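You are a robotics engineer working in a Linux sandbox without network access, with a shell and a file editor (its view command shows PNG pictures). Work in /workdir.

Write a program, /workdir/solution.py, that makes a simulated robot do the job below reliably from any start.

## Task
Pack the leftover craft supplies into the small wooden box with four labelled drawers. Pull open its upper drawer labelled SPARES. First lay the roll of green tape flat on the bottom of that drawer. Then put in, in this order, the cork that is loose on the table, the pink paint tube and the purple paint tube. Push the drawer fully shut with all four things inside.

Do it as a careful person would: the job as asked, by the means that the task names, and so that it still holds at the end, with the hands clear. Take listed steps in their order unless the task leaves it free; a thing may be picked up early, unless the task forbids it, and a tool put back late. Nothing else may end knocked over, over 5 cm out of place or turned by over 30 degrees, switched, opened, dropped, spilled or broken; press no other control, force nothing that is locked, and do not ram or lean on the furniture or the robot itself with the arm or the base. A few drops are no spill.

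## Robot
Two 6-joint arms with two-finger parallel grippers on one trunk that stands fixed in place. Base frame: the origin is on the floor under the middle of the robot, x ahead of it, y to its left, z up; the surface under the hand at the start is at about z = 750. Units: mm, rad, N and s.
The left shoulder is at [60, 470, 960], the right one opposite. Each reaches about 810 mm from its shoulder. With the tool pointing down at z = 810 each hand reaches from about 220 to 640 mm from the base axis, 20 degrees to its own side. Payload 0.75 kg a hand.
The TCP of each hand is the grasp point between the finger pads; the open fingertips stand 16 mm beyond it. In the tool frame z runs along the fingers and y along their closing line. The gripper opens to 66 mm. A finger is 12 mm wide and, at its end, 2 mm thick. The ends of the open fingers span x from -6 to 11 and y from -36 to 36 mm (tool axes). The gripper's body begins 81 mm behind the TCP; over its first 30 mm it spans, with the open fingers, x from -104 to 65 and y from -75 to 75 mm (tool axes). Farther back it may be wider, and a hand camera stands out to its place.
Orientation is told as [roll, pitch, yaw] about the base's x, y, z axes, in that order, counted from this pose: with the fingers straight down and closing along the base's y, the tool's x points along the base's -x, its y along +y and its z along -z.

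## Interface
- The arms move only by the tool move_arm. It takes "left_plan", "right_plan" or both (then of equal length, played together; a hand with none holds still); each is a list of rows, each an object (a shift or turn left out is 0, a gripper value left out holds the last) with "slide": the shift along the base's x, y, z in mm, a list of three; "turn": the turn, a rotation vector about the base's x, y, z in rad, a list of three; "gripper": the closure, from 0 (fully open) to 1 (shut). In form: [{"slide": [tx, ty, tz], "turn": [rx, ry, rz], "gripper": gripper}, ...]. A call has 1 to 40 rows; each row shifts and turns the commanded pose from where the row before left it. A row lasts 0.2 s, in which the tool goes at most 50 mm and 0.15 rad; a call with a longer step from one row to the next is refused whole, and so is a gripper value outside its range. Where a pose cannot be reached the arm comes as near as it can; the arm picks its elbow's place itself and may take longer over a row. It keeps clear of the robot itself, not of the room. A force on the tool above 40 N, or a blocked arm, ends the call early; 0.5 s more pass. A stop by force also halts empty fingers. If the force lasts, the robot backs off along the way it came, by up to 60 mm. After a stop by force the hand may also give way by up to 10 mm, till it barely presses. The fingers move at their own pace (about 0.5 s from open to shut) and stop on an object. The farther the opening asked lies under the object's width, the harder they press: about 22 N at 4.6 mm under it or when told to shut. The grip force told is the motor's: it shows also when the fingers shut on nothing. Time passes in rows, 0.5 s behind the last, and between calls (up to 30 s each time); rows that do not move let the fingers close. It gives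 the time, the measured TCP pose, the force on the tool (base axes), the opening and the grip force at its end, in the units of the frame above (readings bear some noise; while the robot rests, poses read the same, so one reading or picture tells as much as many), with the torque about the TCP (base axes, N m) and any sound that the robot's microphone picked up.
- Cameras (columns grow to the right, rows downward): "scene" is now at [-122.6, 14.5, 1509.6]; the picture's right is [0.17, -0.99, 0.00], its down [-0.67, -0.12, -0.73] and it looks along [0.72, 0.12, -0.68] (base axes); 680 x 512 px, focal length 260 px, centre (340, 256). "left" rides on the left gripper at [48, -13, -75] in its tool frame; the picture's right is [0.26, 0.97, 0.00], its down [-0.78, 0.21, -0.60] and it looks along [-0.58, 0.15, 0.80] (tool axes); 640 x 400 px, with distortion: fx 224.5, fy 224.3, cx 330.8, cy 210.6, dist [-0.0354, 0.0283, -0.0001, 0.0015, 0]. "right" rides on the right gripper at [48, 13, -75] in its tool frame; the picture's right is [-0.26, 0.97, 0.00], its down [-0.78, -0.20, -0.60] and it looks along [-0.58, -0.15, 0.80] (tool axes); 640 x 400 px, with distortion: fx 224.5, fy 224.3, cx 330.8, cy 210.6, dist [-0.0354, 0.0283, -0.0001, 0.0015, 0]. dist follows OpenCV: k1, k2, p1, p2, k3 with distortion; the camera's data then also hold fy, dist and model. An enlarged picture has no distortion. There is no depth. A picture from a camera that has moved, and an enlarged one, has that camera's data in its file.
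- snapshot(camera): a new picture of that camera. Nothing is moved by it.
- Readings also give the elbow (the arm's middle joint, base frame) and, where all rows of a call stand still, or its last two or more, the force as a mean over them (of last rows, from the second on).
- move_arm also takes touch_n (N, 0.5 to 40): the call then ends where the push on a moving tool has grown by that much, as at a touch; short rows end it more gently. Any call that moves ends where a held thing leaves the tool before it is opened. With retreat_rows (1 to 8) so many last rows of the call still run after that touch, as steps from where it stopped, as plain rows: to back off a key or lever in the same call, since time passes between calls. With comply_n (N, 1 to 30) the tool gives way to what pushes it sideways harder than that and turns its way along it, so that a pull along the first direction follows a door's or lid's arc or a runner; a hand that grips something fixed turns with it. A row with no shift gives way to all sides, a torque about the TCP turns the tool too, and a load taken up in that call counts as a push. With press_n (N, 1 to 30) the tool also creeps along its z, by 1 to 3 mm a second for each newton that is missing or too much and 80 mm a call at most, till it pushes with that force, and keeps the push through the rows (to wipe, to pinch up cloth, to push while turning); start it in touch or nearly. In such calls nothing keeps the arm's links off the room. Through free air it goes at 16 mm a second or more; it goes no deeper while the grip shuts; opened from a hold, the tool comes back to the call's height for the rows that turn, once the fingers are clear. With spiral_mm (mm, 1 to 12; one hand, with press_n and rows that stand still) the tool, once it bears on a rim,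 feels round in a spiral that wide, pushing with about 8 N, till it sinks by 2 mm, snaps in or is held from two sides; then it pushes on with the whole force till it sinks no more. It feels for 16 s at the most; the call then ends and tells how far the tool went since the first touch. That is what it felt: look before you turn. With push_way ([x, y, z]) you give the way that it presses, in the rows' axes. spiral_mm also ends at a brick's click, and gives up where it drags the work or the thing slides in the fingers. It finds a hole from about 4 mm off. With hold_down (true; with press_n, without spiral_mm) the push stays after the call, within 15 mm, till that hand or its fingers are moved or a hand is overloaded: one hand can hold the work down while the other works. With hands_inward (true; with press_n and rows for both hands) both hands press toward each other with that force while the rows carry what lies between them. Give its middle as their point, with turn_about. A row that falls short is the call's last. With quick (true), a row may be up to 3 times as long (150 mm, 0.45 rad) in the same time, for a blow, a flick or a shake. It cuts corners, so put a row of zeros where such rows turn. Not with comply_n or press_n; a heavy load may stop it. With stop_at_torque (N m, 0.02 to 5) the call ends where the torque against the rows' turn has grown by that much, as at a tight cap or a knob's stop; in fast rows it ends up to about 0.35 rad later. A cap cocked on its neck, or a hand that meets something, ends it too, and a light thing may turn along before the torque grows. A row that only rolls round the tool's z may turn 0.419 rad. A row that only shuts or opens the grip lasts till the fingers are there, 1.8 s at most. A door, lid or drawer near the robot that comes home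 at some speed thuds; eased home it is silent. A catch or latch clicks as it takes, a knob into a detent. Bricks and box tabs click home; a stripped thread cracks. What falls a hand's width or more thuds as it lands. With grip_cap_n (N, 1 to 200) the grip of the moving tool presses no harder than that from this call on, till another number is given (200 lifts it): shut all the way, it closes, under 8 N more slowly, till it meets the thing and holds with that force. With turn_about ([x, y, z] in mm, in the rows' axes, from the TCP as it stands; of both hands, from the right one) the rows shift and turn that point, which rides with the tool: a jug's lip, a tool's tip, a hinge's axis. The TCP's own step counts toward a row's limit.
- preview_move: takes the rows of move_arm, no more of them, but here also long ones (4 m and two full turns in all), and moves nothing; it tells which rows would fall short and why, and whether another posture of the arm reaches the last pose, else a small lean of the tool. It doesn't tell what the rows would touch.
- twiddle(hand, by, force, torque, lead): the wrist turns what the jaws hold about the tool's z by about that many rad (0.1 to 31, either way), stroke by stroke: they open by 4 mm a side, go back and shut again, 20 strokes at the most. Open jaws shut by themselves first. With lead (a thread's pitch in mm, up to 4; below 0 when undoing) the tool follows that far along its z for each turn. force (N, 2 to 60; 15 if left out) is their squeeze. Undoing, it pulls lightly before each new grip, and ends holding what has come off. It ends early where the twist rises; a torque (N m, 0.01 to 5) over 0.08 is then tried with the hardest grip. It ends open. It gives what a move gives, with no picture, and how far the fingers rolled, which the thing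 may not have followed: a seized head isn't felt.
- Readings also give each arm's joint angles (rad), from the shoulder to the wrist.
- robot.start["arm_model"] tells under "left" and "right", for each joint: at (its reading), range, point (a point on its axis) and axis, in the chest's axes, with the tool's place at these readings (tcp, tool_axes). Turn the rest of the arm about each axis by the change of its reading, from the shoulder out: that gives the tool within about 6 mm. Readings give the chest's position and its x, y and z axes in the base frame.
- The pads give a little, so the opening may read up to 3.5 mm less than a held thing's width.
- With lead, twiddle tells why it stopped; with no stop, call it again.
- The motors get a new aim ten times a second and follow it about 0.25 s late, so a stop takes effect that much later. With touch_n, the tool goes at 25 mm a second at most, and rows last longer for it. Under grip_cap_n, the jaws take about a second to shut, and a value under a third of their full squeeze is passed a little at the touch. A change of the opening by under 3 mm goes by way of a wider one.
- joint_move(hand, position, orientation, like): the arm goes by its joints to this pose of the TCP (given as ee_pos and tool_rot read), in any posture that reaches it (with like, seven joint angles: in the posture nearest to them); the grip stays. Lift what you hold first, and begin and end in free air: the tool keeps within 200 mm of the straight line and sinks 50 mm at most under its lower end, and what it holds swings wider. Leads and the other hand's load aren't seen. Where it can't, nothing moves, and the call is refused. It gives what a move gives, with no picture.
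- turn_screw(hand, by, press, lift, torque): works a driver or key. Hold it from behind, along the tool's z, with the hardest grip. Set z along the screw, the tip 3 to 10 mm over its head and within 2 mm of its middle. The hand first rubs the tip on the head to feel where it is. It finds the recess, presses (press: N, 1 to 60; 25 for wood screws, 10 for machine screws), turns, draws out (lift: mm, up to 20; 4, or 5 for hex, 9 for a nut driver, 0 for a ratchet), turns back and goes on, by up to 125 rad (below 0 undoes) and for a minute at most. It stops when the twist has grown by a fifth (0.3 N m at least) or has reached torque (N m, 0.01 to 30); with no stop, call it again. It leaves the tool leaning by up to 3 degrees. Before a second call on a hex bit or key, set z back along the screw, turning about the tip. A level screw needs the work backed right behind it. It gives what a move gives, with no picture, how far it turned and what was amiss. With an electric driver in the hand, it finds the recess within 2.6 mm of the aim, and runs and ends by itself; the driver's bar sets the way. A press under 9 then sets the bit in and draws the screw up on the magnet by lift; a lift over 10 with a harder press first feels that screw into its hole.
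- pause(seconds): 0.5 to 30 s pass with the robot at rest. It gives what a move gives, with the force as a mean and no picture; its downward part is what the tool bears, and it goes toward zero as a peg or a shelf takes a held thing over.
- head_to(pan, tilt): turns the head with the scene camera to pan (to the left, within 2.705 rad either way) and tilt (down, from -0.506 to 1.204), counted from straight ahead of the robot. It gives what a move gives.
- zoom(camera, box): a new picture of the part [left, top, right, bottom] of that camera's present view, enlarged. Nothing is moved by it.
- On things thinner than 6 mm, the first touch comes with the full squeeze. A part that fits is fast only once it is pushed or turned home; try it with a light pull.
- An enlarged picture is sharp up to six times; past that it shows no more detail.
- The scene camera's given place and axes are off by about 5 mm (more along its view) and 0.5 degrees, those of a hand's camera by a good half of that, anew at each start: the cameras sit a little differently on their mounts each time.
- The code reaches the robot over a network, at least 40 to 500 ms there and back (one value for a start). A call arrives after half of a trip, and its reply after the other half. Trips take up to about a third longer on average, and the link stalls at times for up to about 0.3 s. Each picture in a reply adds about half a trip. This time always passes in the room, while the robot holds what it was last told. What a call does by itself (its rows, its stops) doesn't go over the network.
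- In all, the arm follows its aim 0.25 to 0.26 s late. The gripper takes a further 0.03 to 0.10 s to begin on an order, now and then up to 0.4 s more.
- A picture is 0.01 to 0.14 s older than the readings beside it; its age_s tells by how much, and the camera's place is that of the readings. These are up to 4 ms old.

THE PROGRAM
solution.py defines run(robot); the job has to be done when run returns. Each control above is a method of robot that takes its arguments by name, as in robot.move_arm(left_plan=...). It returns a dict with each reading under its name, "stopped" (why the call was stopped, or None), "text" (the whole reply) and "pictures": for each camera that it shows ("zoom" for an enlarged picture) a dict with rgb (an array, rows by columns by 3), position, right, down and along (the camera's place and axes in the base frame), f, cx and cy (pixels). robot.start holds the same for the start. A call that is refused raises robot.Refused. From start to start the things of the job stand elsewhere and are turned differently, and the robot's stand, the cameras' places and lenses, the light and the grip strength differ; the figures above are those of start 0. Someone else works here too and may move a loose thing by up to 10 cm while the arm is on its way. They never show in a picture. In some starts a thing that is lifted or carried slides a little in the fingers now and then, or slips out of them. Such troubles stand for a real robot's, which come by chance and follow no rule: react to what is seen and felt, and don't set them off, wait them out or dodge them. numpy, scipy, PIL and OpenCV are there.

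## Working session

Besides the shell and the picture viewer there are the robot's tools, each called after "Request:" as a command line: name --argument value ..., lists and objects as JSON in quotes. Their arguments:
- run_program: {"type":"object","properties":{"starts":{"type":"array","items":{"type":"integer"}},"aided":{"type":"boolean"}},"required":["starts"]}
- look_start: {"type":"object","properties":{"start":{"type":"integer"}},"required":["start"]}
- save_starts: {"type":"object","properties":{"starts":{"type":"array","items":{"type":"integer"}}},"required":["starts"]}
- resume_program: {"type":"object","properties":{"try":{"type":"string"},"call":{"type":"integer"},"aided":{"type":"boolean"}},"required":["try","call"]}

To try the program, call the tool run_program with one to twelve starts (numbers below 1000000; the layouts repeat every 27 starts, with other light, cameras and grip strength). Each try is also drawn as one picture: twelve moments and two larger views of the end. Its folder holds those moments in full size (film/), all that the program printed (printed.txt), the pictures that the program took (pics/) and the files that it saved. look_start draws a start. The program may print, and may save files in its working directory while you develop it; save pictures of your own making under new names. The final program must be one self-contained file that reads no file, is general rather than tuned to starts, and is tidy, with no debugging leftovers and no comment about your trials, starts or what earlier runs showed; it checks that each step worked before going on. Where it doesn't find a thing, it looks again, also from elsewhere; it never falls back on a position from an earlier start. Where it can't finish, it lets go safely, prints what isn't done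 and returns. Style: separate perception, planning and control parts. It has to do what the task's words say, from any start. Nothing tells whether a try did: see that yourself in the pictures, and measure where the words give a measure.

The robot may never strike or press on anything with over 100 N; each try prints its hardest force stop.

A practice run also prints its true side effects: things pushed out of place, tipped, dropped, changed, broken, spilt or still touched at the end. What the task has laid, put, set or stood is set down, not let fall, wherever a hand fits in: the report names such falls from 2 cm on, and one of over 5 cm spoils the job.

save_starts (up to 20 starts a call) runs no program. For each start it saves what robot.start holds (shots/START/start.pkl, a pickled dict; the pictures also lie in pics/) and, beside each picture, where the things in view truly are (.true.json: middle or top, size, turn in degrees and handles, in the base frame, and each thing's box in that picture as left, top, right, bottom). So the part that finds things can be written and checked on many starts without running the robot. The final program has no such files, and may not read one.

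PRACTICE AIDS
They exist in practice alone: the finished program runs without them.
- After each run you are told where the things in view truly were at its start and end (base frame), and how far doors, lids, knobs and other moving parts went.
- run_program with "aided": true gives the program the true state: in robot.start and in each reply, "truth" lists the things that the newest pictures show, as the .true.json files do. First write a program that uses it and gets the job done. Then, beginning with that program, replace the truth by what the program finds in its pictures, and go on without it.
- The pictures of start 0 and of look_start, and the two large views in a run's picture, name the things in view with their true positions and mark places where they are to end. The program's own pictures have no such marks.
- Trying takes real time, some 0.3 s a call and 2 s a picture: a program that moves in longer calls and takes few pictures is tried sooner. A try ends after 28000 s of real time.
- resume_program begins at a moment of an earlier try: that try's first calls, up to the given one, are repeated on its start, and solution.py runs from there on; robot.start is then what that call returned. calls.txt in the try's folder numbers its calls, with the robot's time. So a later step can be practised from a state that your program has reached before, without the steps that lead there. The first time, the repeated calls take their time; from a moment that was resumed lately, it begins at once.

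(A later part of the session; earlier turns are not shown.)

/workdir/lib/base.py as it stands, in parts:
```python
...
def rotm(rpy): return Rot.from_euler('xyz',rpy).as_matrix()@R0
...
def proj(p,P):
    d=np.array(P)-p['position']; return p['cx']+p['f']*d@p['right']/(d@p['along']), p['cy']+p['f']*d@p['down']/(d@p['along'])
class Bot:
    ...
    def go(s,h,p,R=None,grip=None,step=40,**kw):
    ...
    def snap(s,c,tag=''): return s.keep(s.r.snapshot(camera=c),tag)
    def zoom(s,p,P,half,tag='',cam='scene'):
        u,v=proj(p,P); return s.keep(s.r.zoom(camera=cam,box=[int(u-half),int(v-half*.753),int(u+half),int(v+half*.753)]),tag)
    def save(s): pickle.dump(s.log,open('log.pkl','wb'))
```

```bash
cd /workdir/runs/005_start0; ls . pics | head -50; cat > /workdir/lib/mont.py <<'E'
import cv2,sys,numpy as np
out=sys.argv[1]; nc=int(sys.argv[2]); sc=float(sys.argv[3]); fs=sys.argv[4:]
a=[cv2.imread(f) for f in fs]
H=max(i.shape[0] for i in a); W=max(i.shape[1] for i in a)
b=[]
for f,i in zip(fs,a):
    c=np.zeros((H,W,3),np.uint8); c[:i.shape[0],:i.shape[1]]=i
    c=cv2.resize(c,None,fx=sc,fy=sc,interpolation=cv2.INTER_AREA); cv2.putText(c,f.split('/')[-1][:-4],(4,14),0,.5,(255,255,0),1); b.append(c)
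while len(b)%nc: b.append(b[0]*0)
cv2.imwrite(out,np.vstack([np.hstack(b[k:k+nc]) for k in range(0,len(b),nc)]))
E
python3 /workdir/lib/mont.py /workdir/view/a.png 3 1 pics/*zoom.png
```

```text
.:
calls.txt
film
film.png
log.pkl
pics
printed.txt
solution.py

pics:
000_left.json
000_left.png
000_right.json
000_right.png
000_scene.json
000_scene.png
003_scene.json
003_scene.png
007_zoom.json
007_zoom.png
008_left.json
008_left.png
011_zoom.json
011_zoom.png
012_left.json
012_left.png
016_zoom.json
016_zoom.png
017_left.json
017_left.png
021_zoom.json
021_zoom.png
022_left.json
022_left.png
025_zoom.json
025_zoom.png
026_left.json
026_left.png
030_zoom.json
030_zoom.png
031_left.json
031_left.png
```

View /workdir/view/a.png

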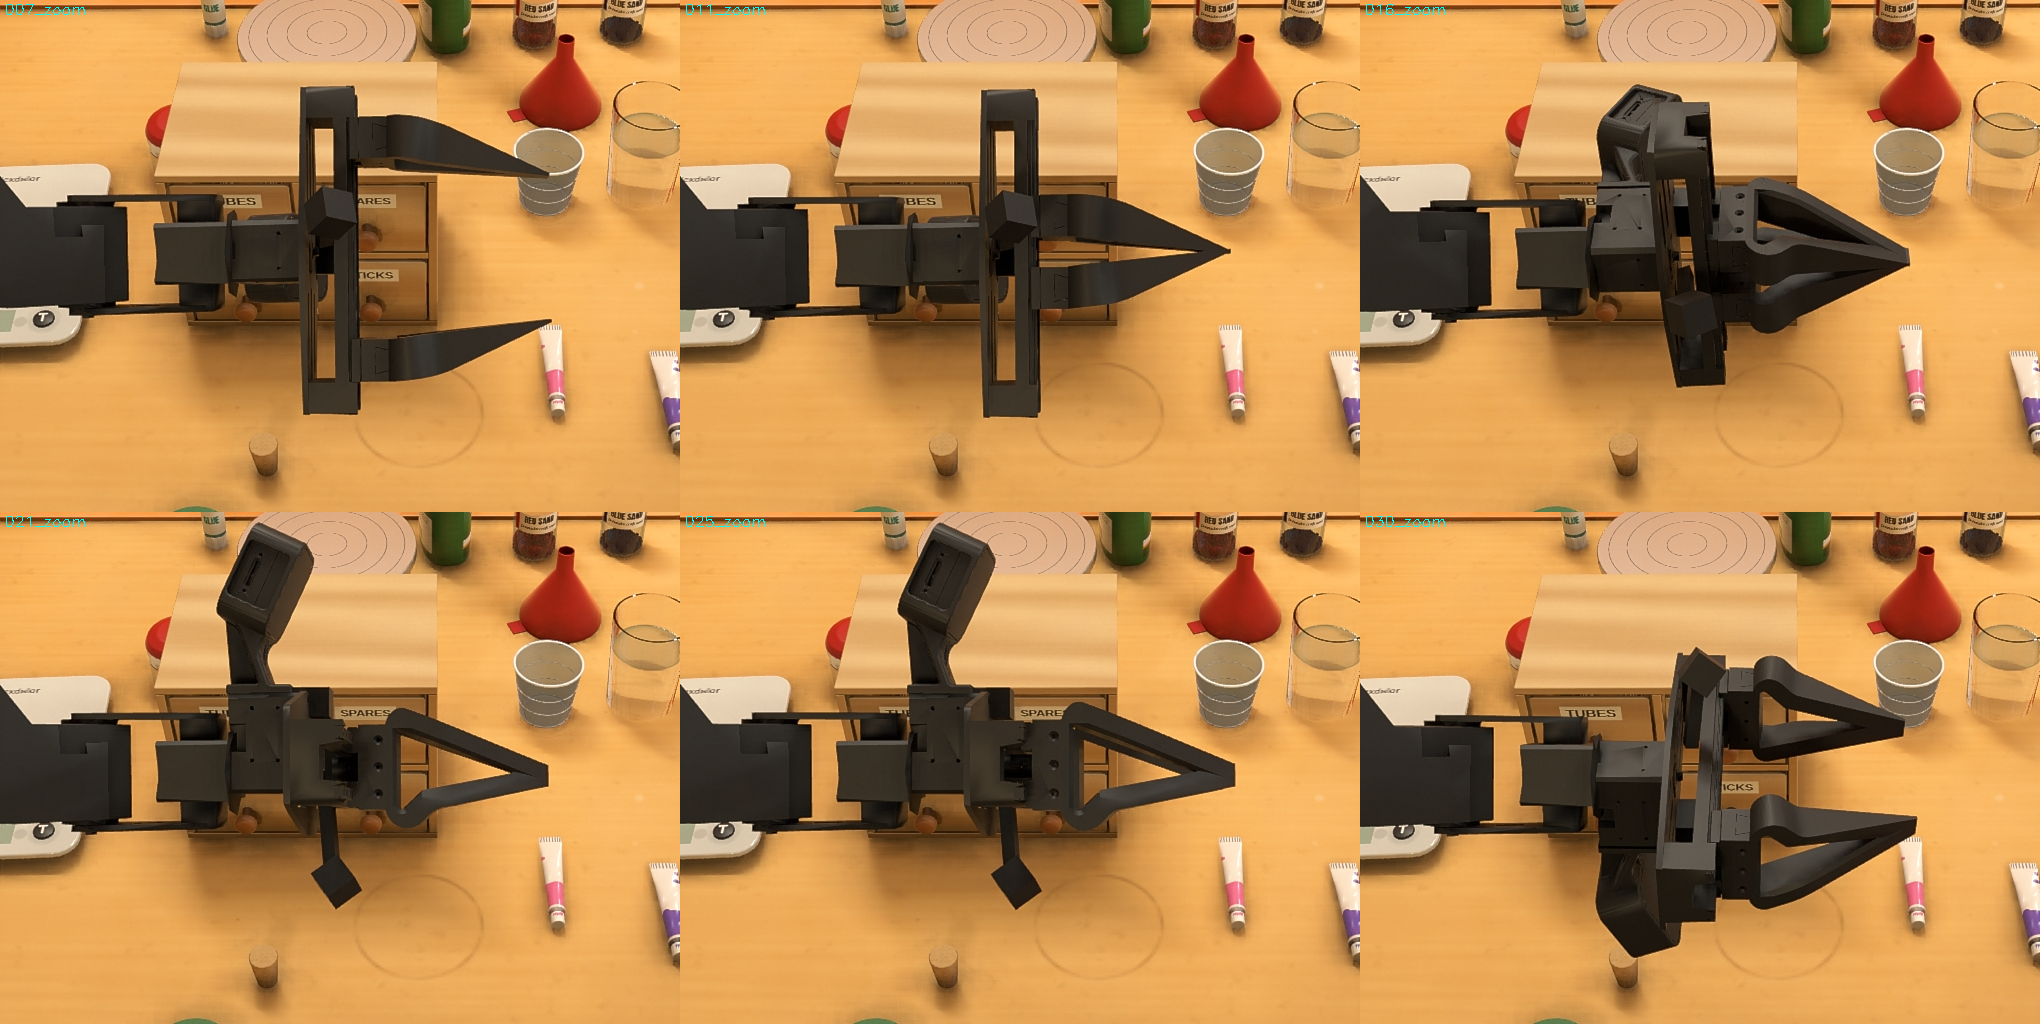

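```bash
cd /workdir; cat > lib/cam.py <<'E'
import numpy as np, cv2, json
from scipy.spatial.transform import Rotation as Rot
def load(f):
    p=json.load(open(f+'.json')); p={k:(np.array(v) if isinstance(v,list) else v) for k,v in p.items()}
    p['rgb']=cv2.imread(f+'.png')[:,:,::-1].copy(); return p
class Cam:
    def __init__(s,p):
        s.p=np.array(p['position'],float); M=np.c_[p['right'],p['down'],p['along']]
        u,_,vt=np.linalg.svd(M); s.R=u@vt
        s.fx=p['f']; s.fy=p.get('fy',p['f']); s.cx=p['cx']; s.cy=p['cy']; s.dist=np.array(p['dist'],float) if 'dist' in p else None; s.rgb=p.get('rgb')
    def proj(s,P):
        d=(np.asarray(P,float)-s.p)@s.R; x=d[...,0]/d[...,2]; y=d[...,1]/d[...,2]
        if s.dist is not None:
            k1,k2,p1,p2,k3=s.dist; r2=x*x+y*y; g=1+r2*(k1+r2*(k2+r2*k3))
            x,y=x*g+2*p1*x*y+p2*(r2+2*x*x),y*g+p1*(r2+2*y*y)+2*p2*x*y
        return np.stack([s.cx+s.fx*x,s.cy+s.fy*y],-1)
    def ray(s,uv):
        uv=np.asarray(uv,float); n=np.stack([(uv[...,0]-s.cx)/s.fx,(uv[...,1]-s.cy)/s.fy],-1)
        if s.dist is not None:
            n=cv2.undistortPointsIter(n.reshape(-1,1,2),np.eye(3),s.dist,None,None,(3,30,1e-9)).reshape(n.shape)
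        return np.concatenate([n,np.ones(n.shape[:-1]+(1,))],-1)@s.R.T
    def hit(s,uv,axis,val):
        r=s.ray(uv); t=(val-s.p[axis])/r[...,axis]; return s.p+r*t[...,None]
    def rect(s,o,ex,ey,w,h,res):
        a,b=np.meshgrid(np.arange(int(w*res))/res,np.arange(int(h*res))/res)
        uv=s.proj(np.array(o)+a[...,None]*np.array(ex)+b[...,None]*np.array(ey)).astype(np.float32)
        return cv2.remap(s.rgb,uv[...,0],uv[...,1],cv2.INTER_CUBIC)
def grid(im,res,step,a0=0,b0=0,sa=1,sb=1):
    im=im.copy(); o=im.copy()
    for k in range(0,int(im.shape[1]/res)+1,step):
        cv2.line(o,(int(k*res),0),(int(k*res),im.shape[0]),(0,255,255),1); cv2.putText(im,str(a0+sa*k),(int(k*res)+1,12),0,.38,(255,255,255),1)
    for k in range(0,int(im.shape[0]/res)+1,step):
        cv2.line(o,(0,int(k*res)),(im.shape[1],int(k*res)),(0,255,255),1); cv2.putText(im,str(b0+sb*k),(1,int(k*res)-2),0,.38,(255,255,255),1)
    return cv2.addWeighted(im,.75,o,.25,0)
def wr(f,im): cv2.imwrite(f,np.ascontiguousarray(im[:,:,::-1]))
E
cat > /tmp/a.py <<'E'
import sys; sys.path.insert(0,'lib')
from cam import *
c=Cam(load('runs/004_start0/pics/004_zoom'))
from scipy.optimize import least_squares
P=np.array([[530,205,920],[530,-5,920],[670,205,920],[670,-5,920],[530,205,750],[530,-5,750]],float)
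uv=np.array([[840,168],[1208,193],[884,23],[1215,42],[867,363],[1192,387]],float)-[680,0]
print(c.proj(P)-uv)
p0,R0=c.p.copy(),c.R.copy()
def f(x):
    c.p=p0+x[:3]; c.R=Rot.from_rotvec(x[3:]).as_matrix()@R0
    return np.r_[(c.proj(P)-uv).ravel(),x[:3]/5,x[3:]/.009]
r=least_squares(f,np.zeros(6)); print(r.x,f(r.x))
im=c.rect([530,215,930],[0,-1,0],[0,0,-1],230,200,5)
wr('view/a.png',grid(im,5,10,115,180,-1,-1))
import pickle
from base import rotm
L=pickle.load(open('runs/005_start0/log.pkl','rb'))
out=[]
for tag,cn,p,rd,cmd,_ in L:
    if cn=='zoom' and tag in('00','01','21'):
        c=Cam(p); T=np.array(rd['left_ee_pos']); R=rotm(rd['left_tool_rot'])
        e=R[:,1] if tag[0]=='0' else R[:,0]
        im=c.rect(T-R[:,2]*210-e*120,R[:,2],e,240,210,3.2)
        out.append(grid((255*(im/255.)**.55).astype(np.uint8),3.2,10,-210,-120))
wr('view/b.png',np.vstack([np.hstack(out[:2]),np.hstack([out[2],out[2]*0])]))
E
python3 /tmp/a.py
```

```text
[[-5.5009941   0.71482958]
 [-7.0571195   0.25039594]
 [-5.07590603  1.36504196]
 [-5.72938193  2.25739665]
 [-5.11744833  2.59110979]
 [-8.09180561  3.02799433]]
[ 3.75441987e+00  2.22567081e+00  2.29796713e+00  2.43211335e-03
  5.94366720e-03 -3.50930379e-05] [ 0.43343785 -0.00870967 -0.44190293 -1.13260458  0.20979918 -0.54404552
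  0.31957033 -0.31293365  1.04956291  1.08641037 -1.6034016   0.98814245
  0.75088397  0.44513416  0.45959343  0.27023482  0.66040747 -0.00389923]
```

View /workdir/view/a.png

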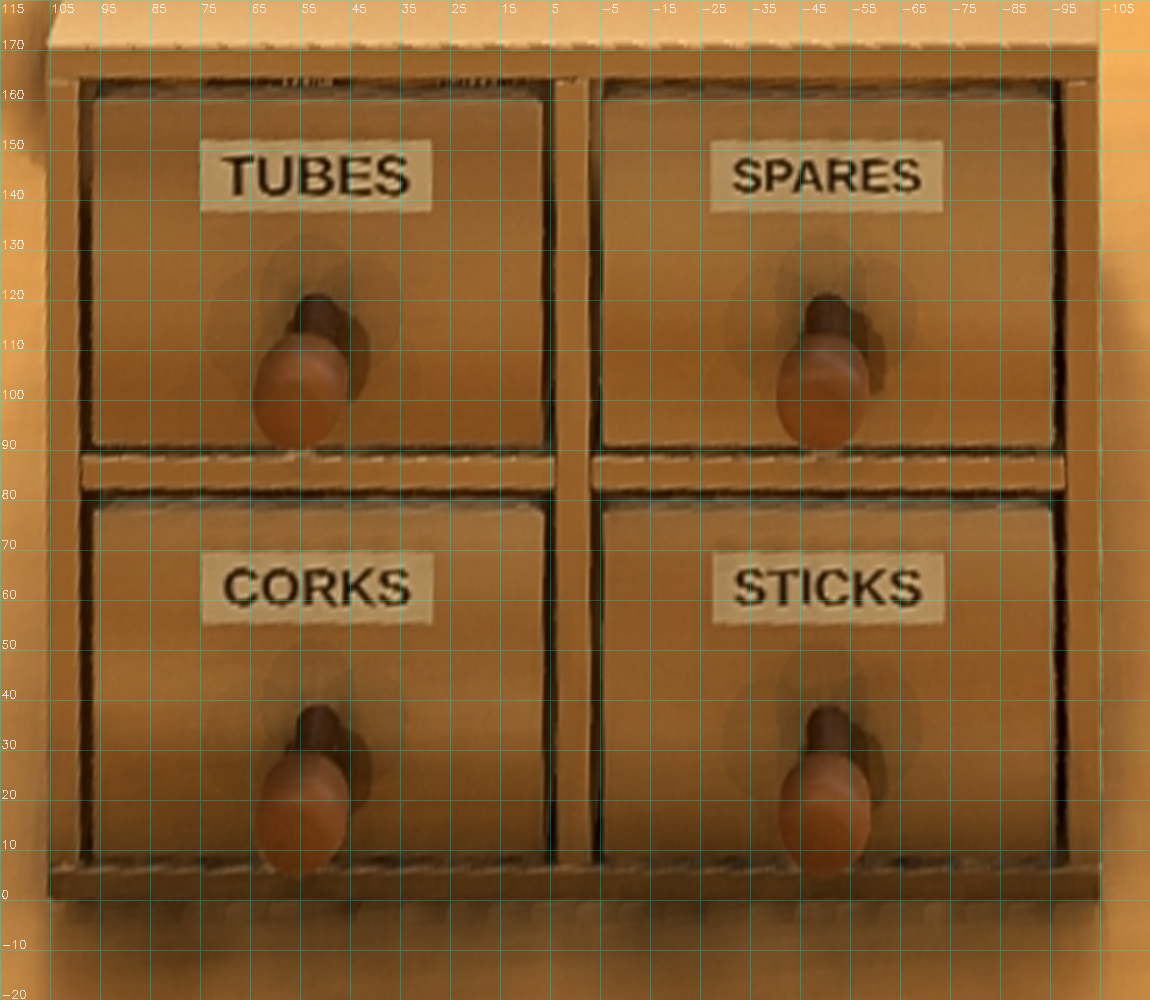

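View /workdir/view/b.png

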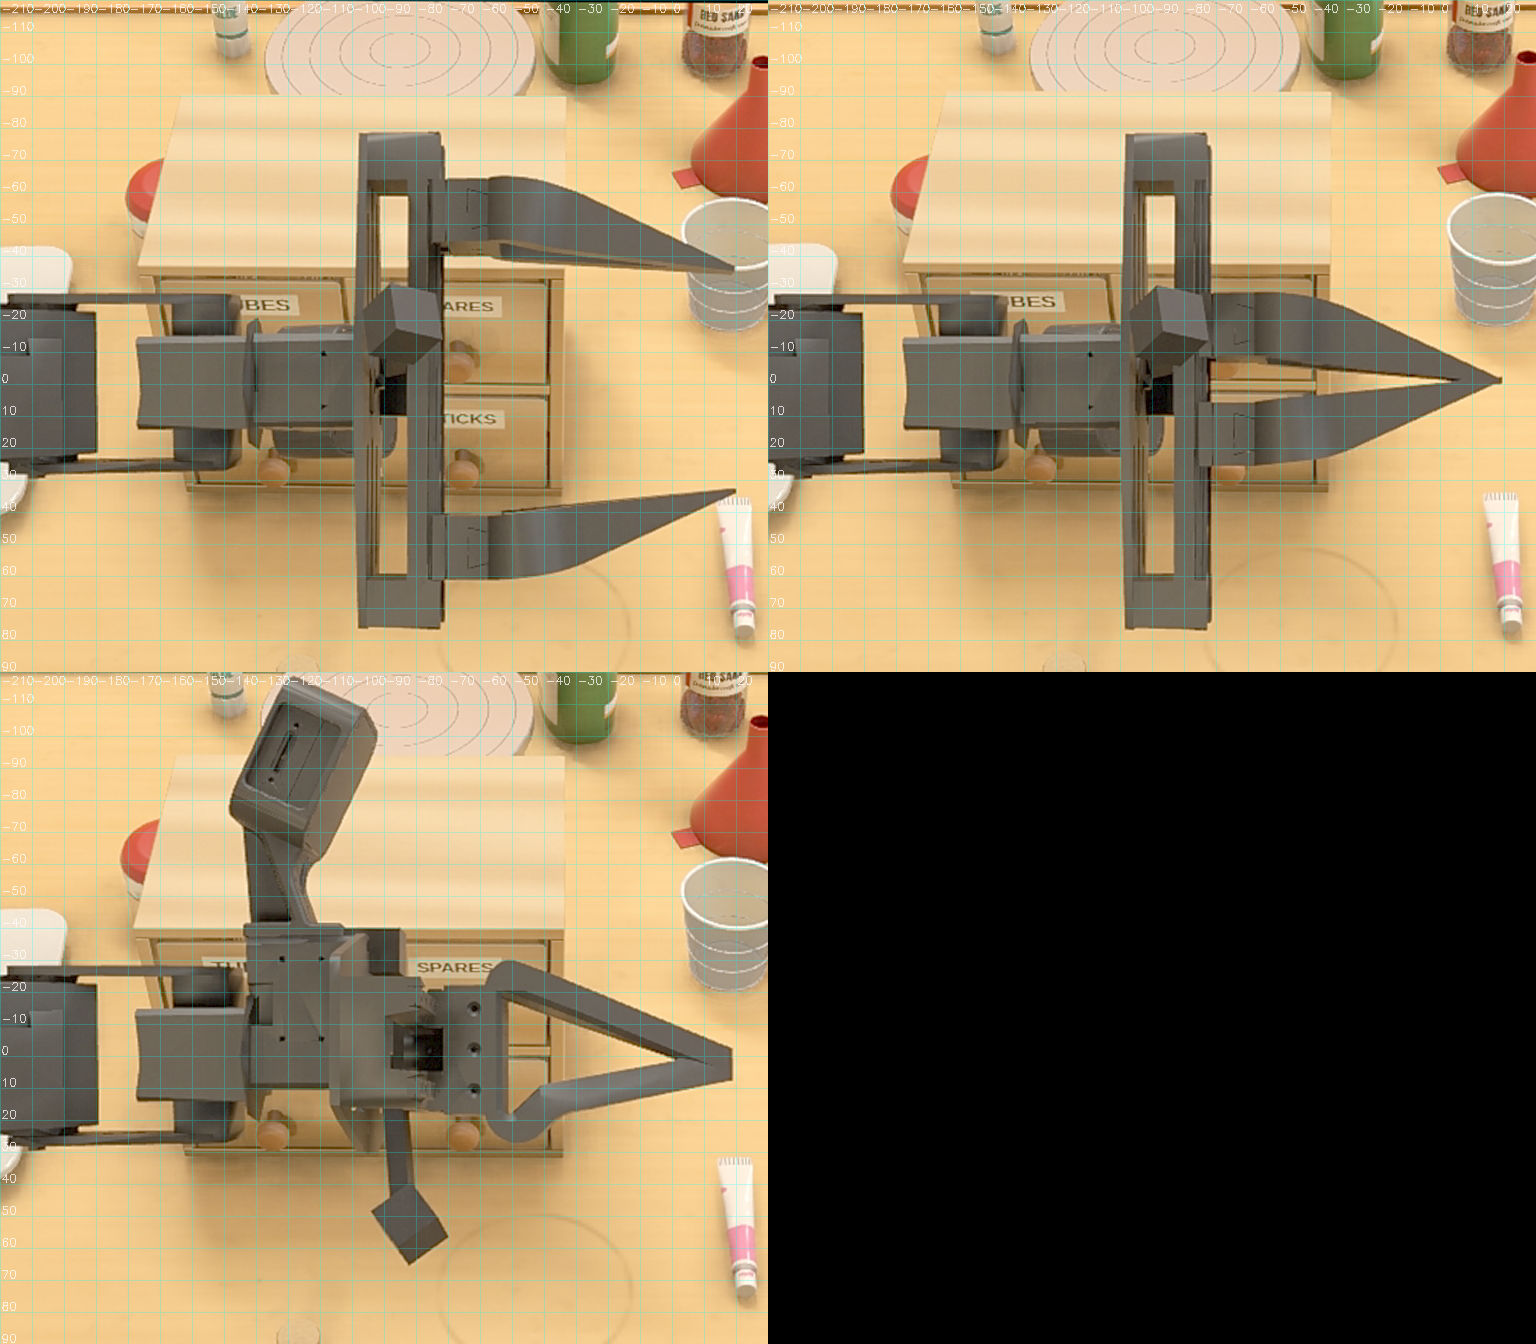

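```bash
cd /workdir; cat > /tmp/exp.py <<'E'
def toolrot(az,tilt,roll):
    z=np.array([np.sin(tilt)*np.cos(az),np.sin(tilt)*np.sin(az),-np.cos(tilt)])
    ax=np.cross([0,0,-1.],z); n=np.linalg.norm(ax)
    T=Rot.from_rotvec(ax/n*tilt).as_matrix() if n>1e-9 else np.eye(3)
    return T@Rot.from_rotvec([0,0,roll]).as_matrix()@R0
def run(robot):
    b=Bot(robot); rng=np.random.default_rng(1)
    T={t['name']:t for t in robot.start['truth']}
    K=np.array(T['spares drawer']['handles'][0]); print('K',K)
    park={'left':[300,420,1080],'right':[300,-420,1080]}
    for h in park: b.go(h,park[h],R0)
    b.last=robot.head_to(pan=0.05,tilt=0.8)
    p=b.snap('scene'); b.zoom(p,K+[40,50,-20],62*p['f']/260,'chest')
    d=np.radians
    for h,sg in(('left',1),('right',-1)):
        S=np.array([60,470*sg,960.])
        poses=[([-200,120*sg+40,30],0,0,-20*sg),([-190,120*sg+40,-40],0,5,-20*sg),([-140,60*sg+40,-20],-30*sg,20,-10*sg),([-140,30,30],0,40,0),([-90,0,10],0,50,0),([-50,0,5],0,50,0),([-50,0,5],0,70,0),
           ([-70,0,40],-45*sg,35,0),([-70,0,70],-45*sg,30,-40*sg),([-40,0,90],-45*sg,35,-40*sg),([-40,0,40],-45*sg,35,-20*sg),([-100,20,0],-20*sg,45,20*sg),([-140,30,30],0,40,0),([-200,120*sg+40,30],0,0,-20*sg)]
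        for off,az,tilt,roll in poses:
            b.go(h,K+off,toolrot(d(az),d(tilt),d(roll)))
            b.snap(h,'cal')
        b.go(h,park[h],R0)
    b.save()
E
cat lib/base.py /tmp/exp.py > solution.py
```

```text
(no output)
```

Request:
run_program --starts '[0,7,13]' --aided true

```text
start 0: the program ran to its end; ended at 66 s after 63 calls; force stops 0; side effects: none; picture: runs/006_start0/film.png
truly, at the start (base frame, mm): spares drawer middle [594.0, 49.0, 867.0], slid to 0.0 (shut 0.0, open 95.0); insulating tape middle [312.0, 169.0, 759.0], turned 24.0 degrees; bottle cork middle [388.0, 124.0, 766.0], turned -141.0 degrees; pink paint tube middle [484.0, -99.0, 754.0], turned -90.0 degrees; purple paint tube middle [454.0, -190.0, 755.0], turned -90.0 degrees; tubes drawer middle [594.0, 151.0, 867.0], slid to 0.0 (shut 0.0, open 95.0); purple paint tube cap middle [409.0, -190.0, 758.0], turned -90.0 degrees; pink paint tube cap middle [440.0, -99.0, 757.0], turned -90.0 degrees; mini drawer chest middle [600.0, 100.0, 835.0], turned -90.0 degrees; kitchen scale tare button middle [522.0, 320.0, 769.0], slid to -0.0 (shut 0.0, open 2.0); corks drawer middle [594.0, 151.0, 785.0], slid to 0.0 (shut 0.0, open 95.0); sticks drawer middle [594.0, 49.0, 785.0], slid to 0.0 (shut 0.0, open 95.0)
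truly, at the end (base frame, mm): spares drawer middle [594.0, 49.0, 867.0], slid to 0.0 (shut 0.0, open 95.0); insulating tape middle [312.0, 169.0, 759.0], turned 24.0 degrees; mini spares top [595.0, 49.0, 844.0], turned -90.0 degrees; bottle cork middle [388.0, 124.0, 766.0], turned -141.0 degrees; pink paint tube middle [484.0, -99.0, 754.0], turned -90.0 degrees; purple paint tube middle [454.0, -190.0, 755.0], turned -90.0 degrees; kitchen scale tare button middle [522.0, 320.0, 769.0], slid to -0.0 (shut 0.0, open 2.0); purple paint tube cap middle [409.0, -190.0, 758.0], turned -90.0 degrees; yellow sand jar lid middle [545.0, -275.0, 755.0], turned -90.0 degrees; kitchen scale middle [605.0, 380.0, 759.0], turned -87.0 degrees; yellow sand jar middle [625.0, -335.0, 789.0], turned -98.0 degrees
truly, parts that move: spares drawer slides from 0 (shut) to 95 (open) mm: 0 at the start, 0 to 0 on the way, 0 at the end; tubes drawer slides from 0 (shut) to 95 (open) mm: 0 at the start, 0 to 0 on the way, 0 at the end; kitchen scale tare button slides from 0 (shut) to 2 (open) mm: -0 at the start, -0 to -0 on the way, -0 at the end; corks drawer slides from 0 (shut) to 95 (open) mm: 0 at the start, 0 to 0 on the way, 0 at the end; sticks drawer slides from 0 (shut) to 95 (open) mm: 0 at the start, 0 to 0 on the way, 0 at the end; dial turns from 0 (shut) to 355 (open) degrees: 0 at the start, 0 to 0 on the way, 0 at the end
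209. 896.] err [-1.7  0.2 -4.2] [0.1 0.5 0. ] F [10.2, -11.6, -4.1] w 66.2 q [0.799, 0.162, 0.0, 1.95, 0.005, 1.037, 0.447] None
left cmd [ 300.  420. 1080.] err [-2.7 -0.3 -5.6] [-0.6  1.2 -0.2] F [1.1, -1.1, -8.7] w 66.2 q [0.197, -0.372, 0.0, 1.899, 0.016, 1.634, 0.194] None
right cmd [314. -31. 896.] err [-2.3 -5.   1.1] [ 0.2  0.5 -0. ] F [-9.5, -17.7, -3.4] w 65.9 q [1.042, 0.578, 0.0, 1.271, 0.01, 1.295, 0.689] None
right cmd [324. -31. 826.] err [-1.2 -0.6  6.1] [ 0.9  0.3 -0.1] F [2.0, 3.4, 5.7] w 65.9 q [1.056, 0.656, 0.0, 1.365, -0.073, 1.07, 0.742] None
right cmd [374.  29. 846.] err [-3.6 -6.5 -1.5] [-0.5  0.9  0.3] F [-9.0, -18.2, 2.2] w 65.9 q [1.065, 0.737, 0.0, 1.206, -0.209, 0.922, 0.988] None
right cmd [374.  79. 896.] err [-1.1 -4.8 -0.6] [-0.2  0.3  0.8] F [-9.5, -30.2, -1.1] w 65.9 q [1.241, 0.934, 0.0, 0.777, -0.688, 1.248, 1.389] None
right cmd [424.  49. 876.] err [ -4.4  -5.1 -20.9] [-1.9  1.1  0.5] F [9.7, 24.8, -4.8] w 65.9 q [1.187, 0.932, 0.0, 0.995, -0.932, 1.07, 1.574] None
right cmd [464.  49. 871.] err [-3.  -5.  -0.6] [-0.4 -0.   0.6] F [-12.4, -23.4, 3.2] w 65.9 q [1.121, 0.974, 0.0, 0.869, -0.915, 1.052, 1.485] None
right cmd [464.  49. 871.] err [-0.7 -0.8  2.5] [0.4 0.3 0.6] F [2.5, 3.6, 3.6] w 65.9 q [1.175, 1.014, 0.0, 0.986, -1.388, 1.063, 1.885] None
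right cmd [444.  49. 906.] err [ -4.8  -5.9 -30.4] [-2.1  1.2  0.2] F [-1.7, -1.4, -8.6] w 65.9 q [0.967, 0.749, 0.0, 1.147, -0.164, 0.695, 1.056] None
right cmd [444.  49. 936.] err [-3.6 -2.4 -9. ] [-0.1  1.2  0.3] F [-12.6, -18.0, -4.9] w 65.9 q [0.958, 0.749, 0.0, 0.949, -0.086, 0.942, 0.291] None
right cmd [474.  49. 956.] err [-3.3 -3.8 -4.7] [-0.5  1.   0.4] F [-15.7, -21.2, -2.2] w 65.9 q [0.918, 0.752, 0.0, 0.888, -0.082, 0.911, 0.243] None
right cmd [474.  49. 906.] err [-0.6 -2.8  2.4] [0.3 0.1 0.7] F [3.2, 4.0, 7.1] w 65.9 q [0.915, 0.777, 0.0, 0.995, -0.091, 0.761, 0.6] None
right cmd [414.  69. 866.] err [-1.8 -5.9 -2.2] [-0.2 -0.1  0.5] F [-7.7, -19.0, 3.1] w 65.9 q [1.145, 0.801, 0.0, 1.185, -0.845, 0.737, 2.007] None
right cmd [374.  79. 896.] err [-1.7 -3.8 -0.6] [0.1 0.  0.7] F [-9.0, -29.5, -1.1] w 65.9 q [1.244, 0.935, 0.0, 0.775, -0.693, 1.246, 1.4] None
right cmd [314. -31. 896.] err [ -0.8  -1.5 -15.8] [-0.8  0.8  0.2] F [11.5, 19.5, -3.2] w 65.9 q [1.044, 0.621, 0.0, 1.251, 0.005, 1.288, 0.689] None
right cmd [ 300. -420. 1080.] err [-1.4  4.1 -4.9] [0.5 1.3 0.1] F [0.9, 0.3, -9.0] w 65.9 q [0.213, -0.363, 0.0, 1.89, 0.014, 1.637, 0.211] None

start 7: the program ran to its end; ended at 66 s after 63 calls; force stops 0; side effects: none; picture: runs/006_start7/film.png
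truly, at the start (base frame, mm): spares drawer middle [594.0, -1.0, 867.0], slid to 0.0 (shut 0.0, open 95.0); insulating tape middle [316.0, 78.0, 759.0], turned 93.0 degrees; bottle cork middle [435.0, 253.0, 766.0], turned -12.0 degrees; pink paint tube middle [484.0, -149.0, 754.0], turned -90.0 degrees; purple paint tube middle [453.0, -240.0, 755.0], turned -90.0 degrees; pink paint tube cap middle [440.0, -149.0, 757.0], turned -90.0 degrees; tubes drawer middle [594.0, 101.0, 867.0], slid to 0.0 (shut 0.0, open 95.0); purple paint tube cap middle [409.0, -240.0, 758.0], turned -90.0 degrees; mini drawer chest middle [600.0, 50.0, 835.0], turned -90.0 degrees; corks drawer middle [594.0, 101.0, 785.0], slid to 0.0 (shut 0.0, open 95.0); kitchen scale tare button middle [522.0, 270.0, 769.0], slid to -0.0 (shut 0.0, open 2.0); sticks drawer middle [594.0, -1.0, 785.0], slid to 0.0 (shut 0.0, open 95.0)
truly, at the end (base frame, mm): spares drawer middle [594.0, -1.0, 867.0], slid to 0.0 (shut 0.0, open 95.0); insulating tape middle [316.0, 78.0, 759.0], turned 93.0 degrees; bottle cork middle [435.0, 253.0, 766.0], turned -12.0 degrees; pink paint tube middle [484.0, -149.0, 754.0], turned -90.0 degrees; purple paint tube middle [453.0, -240.0, 755.0], turned -90.0 degrees; purple paint tube cap middle [409.0, -240.0, 758.0], turned -90.0 degrees; kitchen scale tare button middle [522.0, 270.0, 769.0], slid to -0.0 (shut 0.0, open 2.0); yellow sand jar lid middle [545.0, -325.0, 755.0], turned -90.0 degrees; yellow sand jar middle [625.0, -385.0, 789.0], turned -98.0 degrees; pink paint tube cap middle [440.0, -149.0, 757.0], turned -90.0 degrees
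truly, parts that move: spares drawer slides from 0 (shut) to 95 (open) mm: 0 at the start, 0 to 0 on the way, 0 at the end; tubes drawer slides from 0 (shut) to 95 (open) mm: 0 at the start, 0 to 0 on the way, 0 at the end; corks drawer slides from 0 (shut) to 95 (open) mm: 0 at the start, 0 to 0 on the way, 0 at the end; kitchen scale tare button slides from 0 (shut) to 2 (open) mm: -0 at the start, -0 to -0 on the way, -0 at the end; sticks drawer slides from 0 (shut) to 95 (open) mm: 0 at the start, 0 to 0 on the way, 0 at the end; dial turns from 0 (shut) to 355 (open) degrees: 0 at the start, 0 to 0 on the way, 0 at the end
e
left cmd [314. 159. 896.] err [-1.7  1.7 -5.2] [ 0.4  0.6 -0.1] F [9.7, -12.4, -4.2] w 66.1 q [0.885, 0.272, 0.0, 1.794, 0.005, 1.089, 0.531] None
left cmd [ 300.  420. 1080.] err [ 0.6 -1.5 -3. ] [-0.8  1.1 -0.3] F [0.9, -1.1, -8.7] w 66.1 q [0.197, -0.361, 0.0, 1.881, 0.019, 1.637, 0.192] None
right cmd [314. -81. 896.] err [-2.2 -7.2  2.6] [ 0.4  0.3 -0.2] F [-9.4, -14.0, -1.9] w 66.3 q [0.983, 0.426, 0.0, 1.522, 0.01, 1.192, 0.634] None
right cmd [324. -81. 826.] err [-1.3 -5.4  7.7] [0.9 0.3 0. ] F [2.7, 2.9, 5.3] w 66.3 q [0.997, 0.515, 0.0, 1.616, -0.073, 0.956, 0.686] None
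right cmd [374. -21. 846.] err [-4.6 -9.   1. ] [-0.1  0.9  0.1] F [-8.7, -13.7, 2.7] w 66.3 q [1.014, 0.581, 0.0, 1.484, -0.213, 0.789, 0.969] None
right cmd [374.  29. 896.] err [-3.  -6.1 -2.2] [0.1 0.5 0.8] F [-7.3, -19.9, 0.2] w 66.3 q [1.213, 0.714, 0.0, 1.196, -0.737, 1.075, 1.51] None
right cmd [424.  -1. 876.] err [-2.8 -3.   4.7] [0.3 0.2 0.6] F [1.3, 4.6, 4.3] w 66.3 q [1.148, 0.717, 0.0, 1.332, -1.019, 0.948, 1.709] None
right cmd [464.  -1. 871.] err [-4.3 -5.7 -0.5] [-0.5  0.2  0.7] F [-10.7, -17.5, 2.8] w 66.3 q [1.08, 0.785, 0.0, 1.237, -1.009, 0.918, 1.628] None
right cmd [464.  -1. 871.] err [-1.4 -2.2  2.5] [0.3 0.4 0.7] F [2.1, 4.5, 5.7] w 66.3 q [1.136, 0.85, 0.0, 1.323, -1.503, 1.009, 2.077] None
right cmd [444.  -1. 906.] err [ -5.3  -6.2 -23.8] [-1.7  0.8  0.4] F [-2.1, -1.8, -8.4] w 66.3 q [0.909, 0.595, 0.0, 1.41, -0.138, 0.567, 0.993] None
right cmd [444.  -1. 936.] err [ -4.5  -4.1 -17.9] [-0.7  2.1  0.5] F [-4.9, -5.8, -7.2] w 66.3 q [0.897, 0.595, 0.0, 1.248, -0.047, 0.812, 0.218] None
right cmd [474.  -1. 956.] err [ -6.3  -4.6 -14.2] [-1.3  2.   0.7] F [-7.7, -7.4, -3.0] w 66.3 q [0.859, 0.595, 0.0, 1.196, -0.037, 0.782, 0.169] None
right cmd [474.  -1. 906.] err [-1.9 -0.9  4.3] [0.4 0.2 0.9] F [2.0, 4.7, 5.3] w 66.3 q [0.857, 0.625, 0.0, 1.267, -0.045, 0.635, 0.522] None
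right cmd [414.  19. 866.] err [-1.  -2.7  4.3] [ 0.6 -0.4  0.5] F [0.1, -1.5, 4.2] w 66.3 q [1.103, 0.651, 0.0, 1.454, -0.963, 0.623, 2.136] None
right cmd [374.  29. 896.] err [-1.6 -5.4 -0.2] [0.2 0.  0.6] F [-6.3, -21.4, 0.4] w 66.3 q [1.213, 0.716, 0.0, 1.19, -0.747, 1.079, 1.517] None
right cmd [314. -81. 896.] err [-2.5 -2.7 -9.4] [-0.4  0.5  0.3] F [9.7, 16.0, -3.1] w 66.3 q [0.991, 0.461, 0.0, 1.508, 0.005, 1.185, 0.635] None
right cmd [ 300. -420. 1080.] err [ 0.5 -1.  -1.5] [0.5 1.3 0.3] F [0.5, 1.5, -8.8] w 66.3 q [0.19, -0.36, 0.0, 1.876, 0.014, 1.648, 0.185] None

start 13: the program ran to its end; ended at 68 s after 63 calls; force stops 0; side effects: none; picture: runs/006_start13/film.png
truly, at the start (base frame, mm): spares drawer middle [594.0, -1.0, 867.0], slid to 0.0 (shut 0.0, open 95.0); insulating tape middle [275.0, 202.0, 759.0], turned -91.0 degrees; bottle cork middle [411.0, 269.0, 766.0], turned -74.0 degrees; pink paint tube middle [484.0, -149.0, 754.0], turned -90.0 degrees; purple paint tube middle [453.0, -240.0, 755.0], turned -90.0 degrees; tubes drawer middle [594.0, 101.0, 867.0], slid to 0.0 (shut 0.0, open 95.0); pink paint tube cap middle [440.0, -149.0, 757.0], turned -90.0 degrees; purple paint tube cap middle [409.0, -240.0, 758.0], turned -90.0 degrees; kitchen scale tare button middle [522.0, 270.0, 769.0], slid to -0.0 (shut 0.0, open 2.0); mini drawer chest middle [600.0, 50.0, 835.0], turned -90.0 degrees; corks drawer middle [594.0, 101.0, 785.0], slid to 0.0 (shut 0.0, open 95.0)
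truly, at the end (base frame, mm): spares drawer middle [594.0, -1.0, 867.0], slid to 0.0 (shut 0.0, open 95.0); insulating tape middle [275.0, 202.0, 759.0], turned -91.0 degrees; bottle cork middle [411.0, 269.0, 766.0], turned -74.0 degrees; pink paint tube middle [484.0, -149.0, 754.0], turned -90.0 degrees; purple paint tube middle [453.0, -240.0, 755.0], turned -90.0 degrees; purple paint tube cap middle [409.0, -240.0, 758.0], turned -90.0 degrees; yellow sand jar lid middle [545.0, -325.0, 755.0], turned -90.0 degrees; kitchen scale tare button middle [522.0, 270.0, 769.0], slid to -0.0 (shut 0.0, open 2.0); yellow sand jar middle [625.0, -385.0, 789.0], turned -98.0 degrees; pink paint tube cap middle [440.0, -149.0, 757.0], turned -90.0 degrees
truly, parts that move: spares drawer slides from 0 (shut) to 95 (open) mm: 0 at the start, 0 to 0 on the way, 0 at the end; tubes drawer slides from 0 (shut) to 95 (open) mm: 0 at the start, 0 to 0 on the way, 0 at the end; kitchen scale tare button slides from 0 (shut) to 2 (open) mm: -0 at the start, -0 to -0 on the way, -0 at the end; corks drawer slides from 0 (shut) to 95 (open) mm: 0 at the start, 0 to 0 on the way, 0 at the end; sticks drawer slides from 0 (shut) to 95 (open) mm: 0 at the start, 0 to 0 on the way, 0 at the end; dial turns from 0 (shut) to 355 (open) degrees: 0 at the start, 0 to 0 on the way, 0 at the end
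ne
left cmd [314. 159. 896.] err [ -2.1   1.1 -10.7] [0.5 0.4 0. ] F [9.4, -12.5, -4.1] w 65.9 q [0.888, 0.279, 0.0, 1.801, 0.002, 1.072, 0.538] None
left cmd [ 300.  420. 1080.] err [ 0.8 -2.3 -2. ] [-0.4  1.1 -0.2] F [2.0, -0.1, -8.1] w 65.9 q [0.206, -0.36, 0.0, 1.878, 0.01, 1.641, 0.202] None
right cmd [314. -81. 896.] err [ 0.2 -1.4  3.3] [ 0.4  0.3 -0.3] F [-2.3, -4.9, 2.3] w 66.4 q [0.986, 0.443, 0.0, 1.491, 0.01, 1.206, 0.639] None
right cmd [324. -81. 826.] err [-1.7 -1.9  5.9] [0.7 0.3 0.1] F [1.8, 1.9, 4.8] w 66.4 q [1.002, 0.525, 0.0, 1.604, -0.073, 0.96, 0.691] None
right cmd [374. -21. 846.] err [-3.3 -7.5  2.1] [-0.1  0.5  0.1] F [-7.6, -13.2, 2.2] w 66.4 q [1.016, 0.585, 0.0, 1.477, -0.218, 0.789, 0.97] None
right cmd [374.  29. 896.] err [-4.2 -5.8  0. ] [0.2 0.4 0.5] F [-6.8, -18.4, 1.0] w 66.4 q [1.215, 0.71, 0.0, 1.196, -0.738, 1.08, 1.513] None
right cmd [424.  -1. 876.] err [-3.  -3.7  3.5] [0.3 0.1 0.5] F [-0.8, 2.8, 4.5] w 66.4 q [1.148, 0.717, 0.0, 1.335, -1.025, 0.946, 1.716] None
right cmd [464.  -1. 871.] err [-3.9 -7.6 -0.6] [-0.4 -0.   0.7] F [-9.2, -17.2, 3.5] w 66.4 q [1.079, 0.782, 0.0, 1.244, -1.016, 0.913, 1.637] None
right cmd [464.  -1. 871.] err [ 0.1 -1.6  1.4] [0.3 0.3 0.6] F [2.6, 1.3, 4.3] w 66.4 q [1.134, 0.857, 0.0, 1.316, -1.504, 1.009, 2.075] None
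right cmd [444.  -1. 906.] err [ -3.9  -5.8 -26.3] [-1.9  1.1  0.1] F [-0.8, -0.3, -9.6] w 66.4 q [0.908, 0.604, 0.0, 1.4, -0.136, 0.574, 0.995] None
right cmd [444.  -1. 936.] err [ -3.4  -3.9 -18.2] [-0.9  2.   0.4] F [-4.0, -3.8, -6.7] w 66.4 q [0.897, 0.6, 0.0, 1.239, -0.051, 0.817, 0.222] None
right cmd [474.  -1. 956.] err [-2.9 -1.7 -8. ] [-0.7  1.4  0.6] F [-9.9, -11.7, -0.8] w 66.4 q [0.857, 0.599, 0.0, 1.171, -0.038, 0.789, 0.171] None
right cmd [474.  -1. 906.] err [-1.2 -1.4  4. ] [0.3 0.1 0.8] F [3.0, 2.4, 5.8] w 66.4 q [0.857, 0.627, 0.0, 1.265, -0.047, 0.637, 0.524] None
right cmd [414.  19. 866.] err [-2.  -0.9  5.4] [ 0.8 -0.3  0.5] F [-0.5, -1.0, 5.0] w 66.4 q [1.107, 0.653, 0.0, 1.447, -0.956, 0.628, 2.133] None
right cmd [374.  29. 896.] err [-0.3 -4.5 -0.3] [ 0.4 -0.2  0.6] F [-6.9, -19.4, 0.9] w 66.4 q [1.211, 0.719, 0.0, 1.185, -0.749, 1.077, 1.517] None
right cmd [314. -81. 896.] err [ -1.5  -1.  -12. ] [-0.7  0.6  0.3] F [8.7, 15.0, -4.4] w 66.4 q [0.993, 0.473, 0.0, 1.496, 0.003, 1.189, 0.635] None
right cmd [ 300. -420. 1080.] err [-2.9  2.9 -3.9] [0.6 1.2 0.5] F [2.0, 1.2, -8.0] w 66.4 q [0.208, -0.37, 0.0, 1.892, 0.014, 1.639, 0.199] None
```

```bash
cd /workdir/runs/006_start0; python3 /workdir/lib/mont.py /workdir/view/a.png 4 0.72 $(ls pics/*left.png | tail -14 | head -12)  $(ls pics/*right.png | tail -14 | head -8)
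```

```text
(no output)
```

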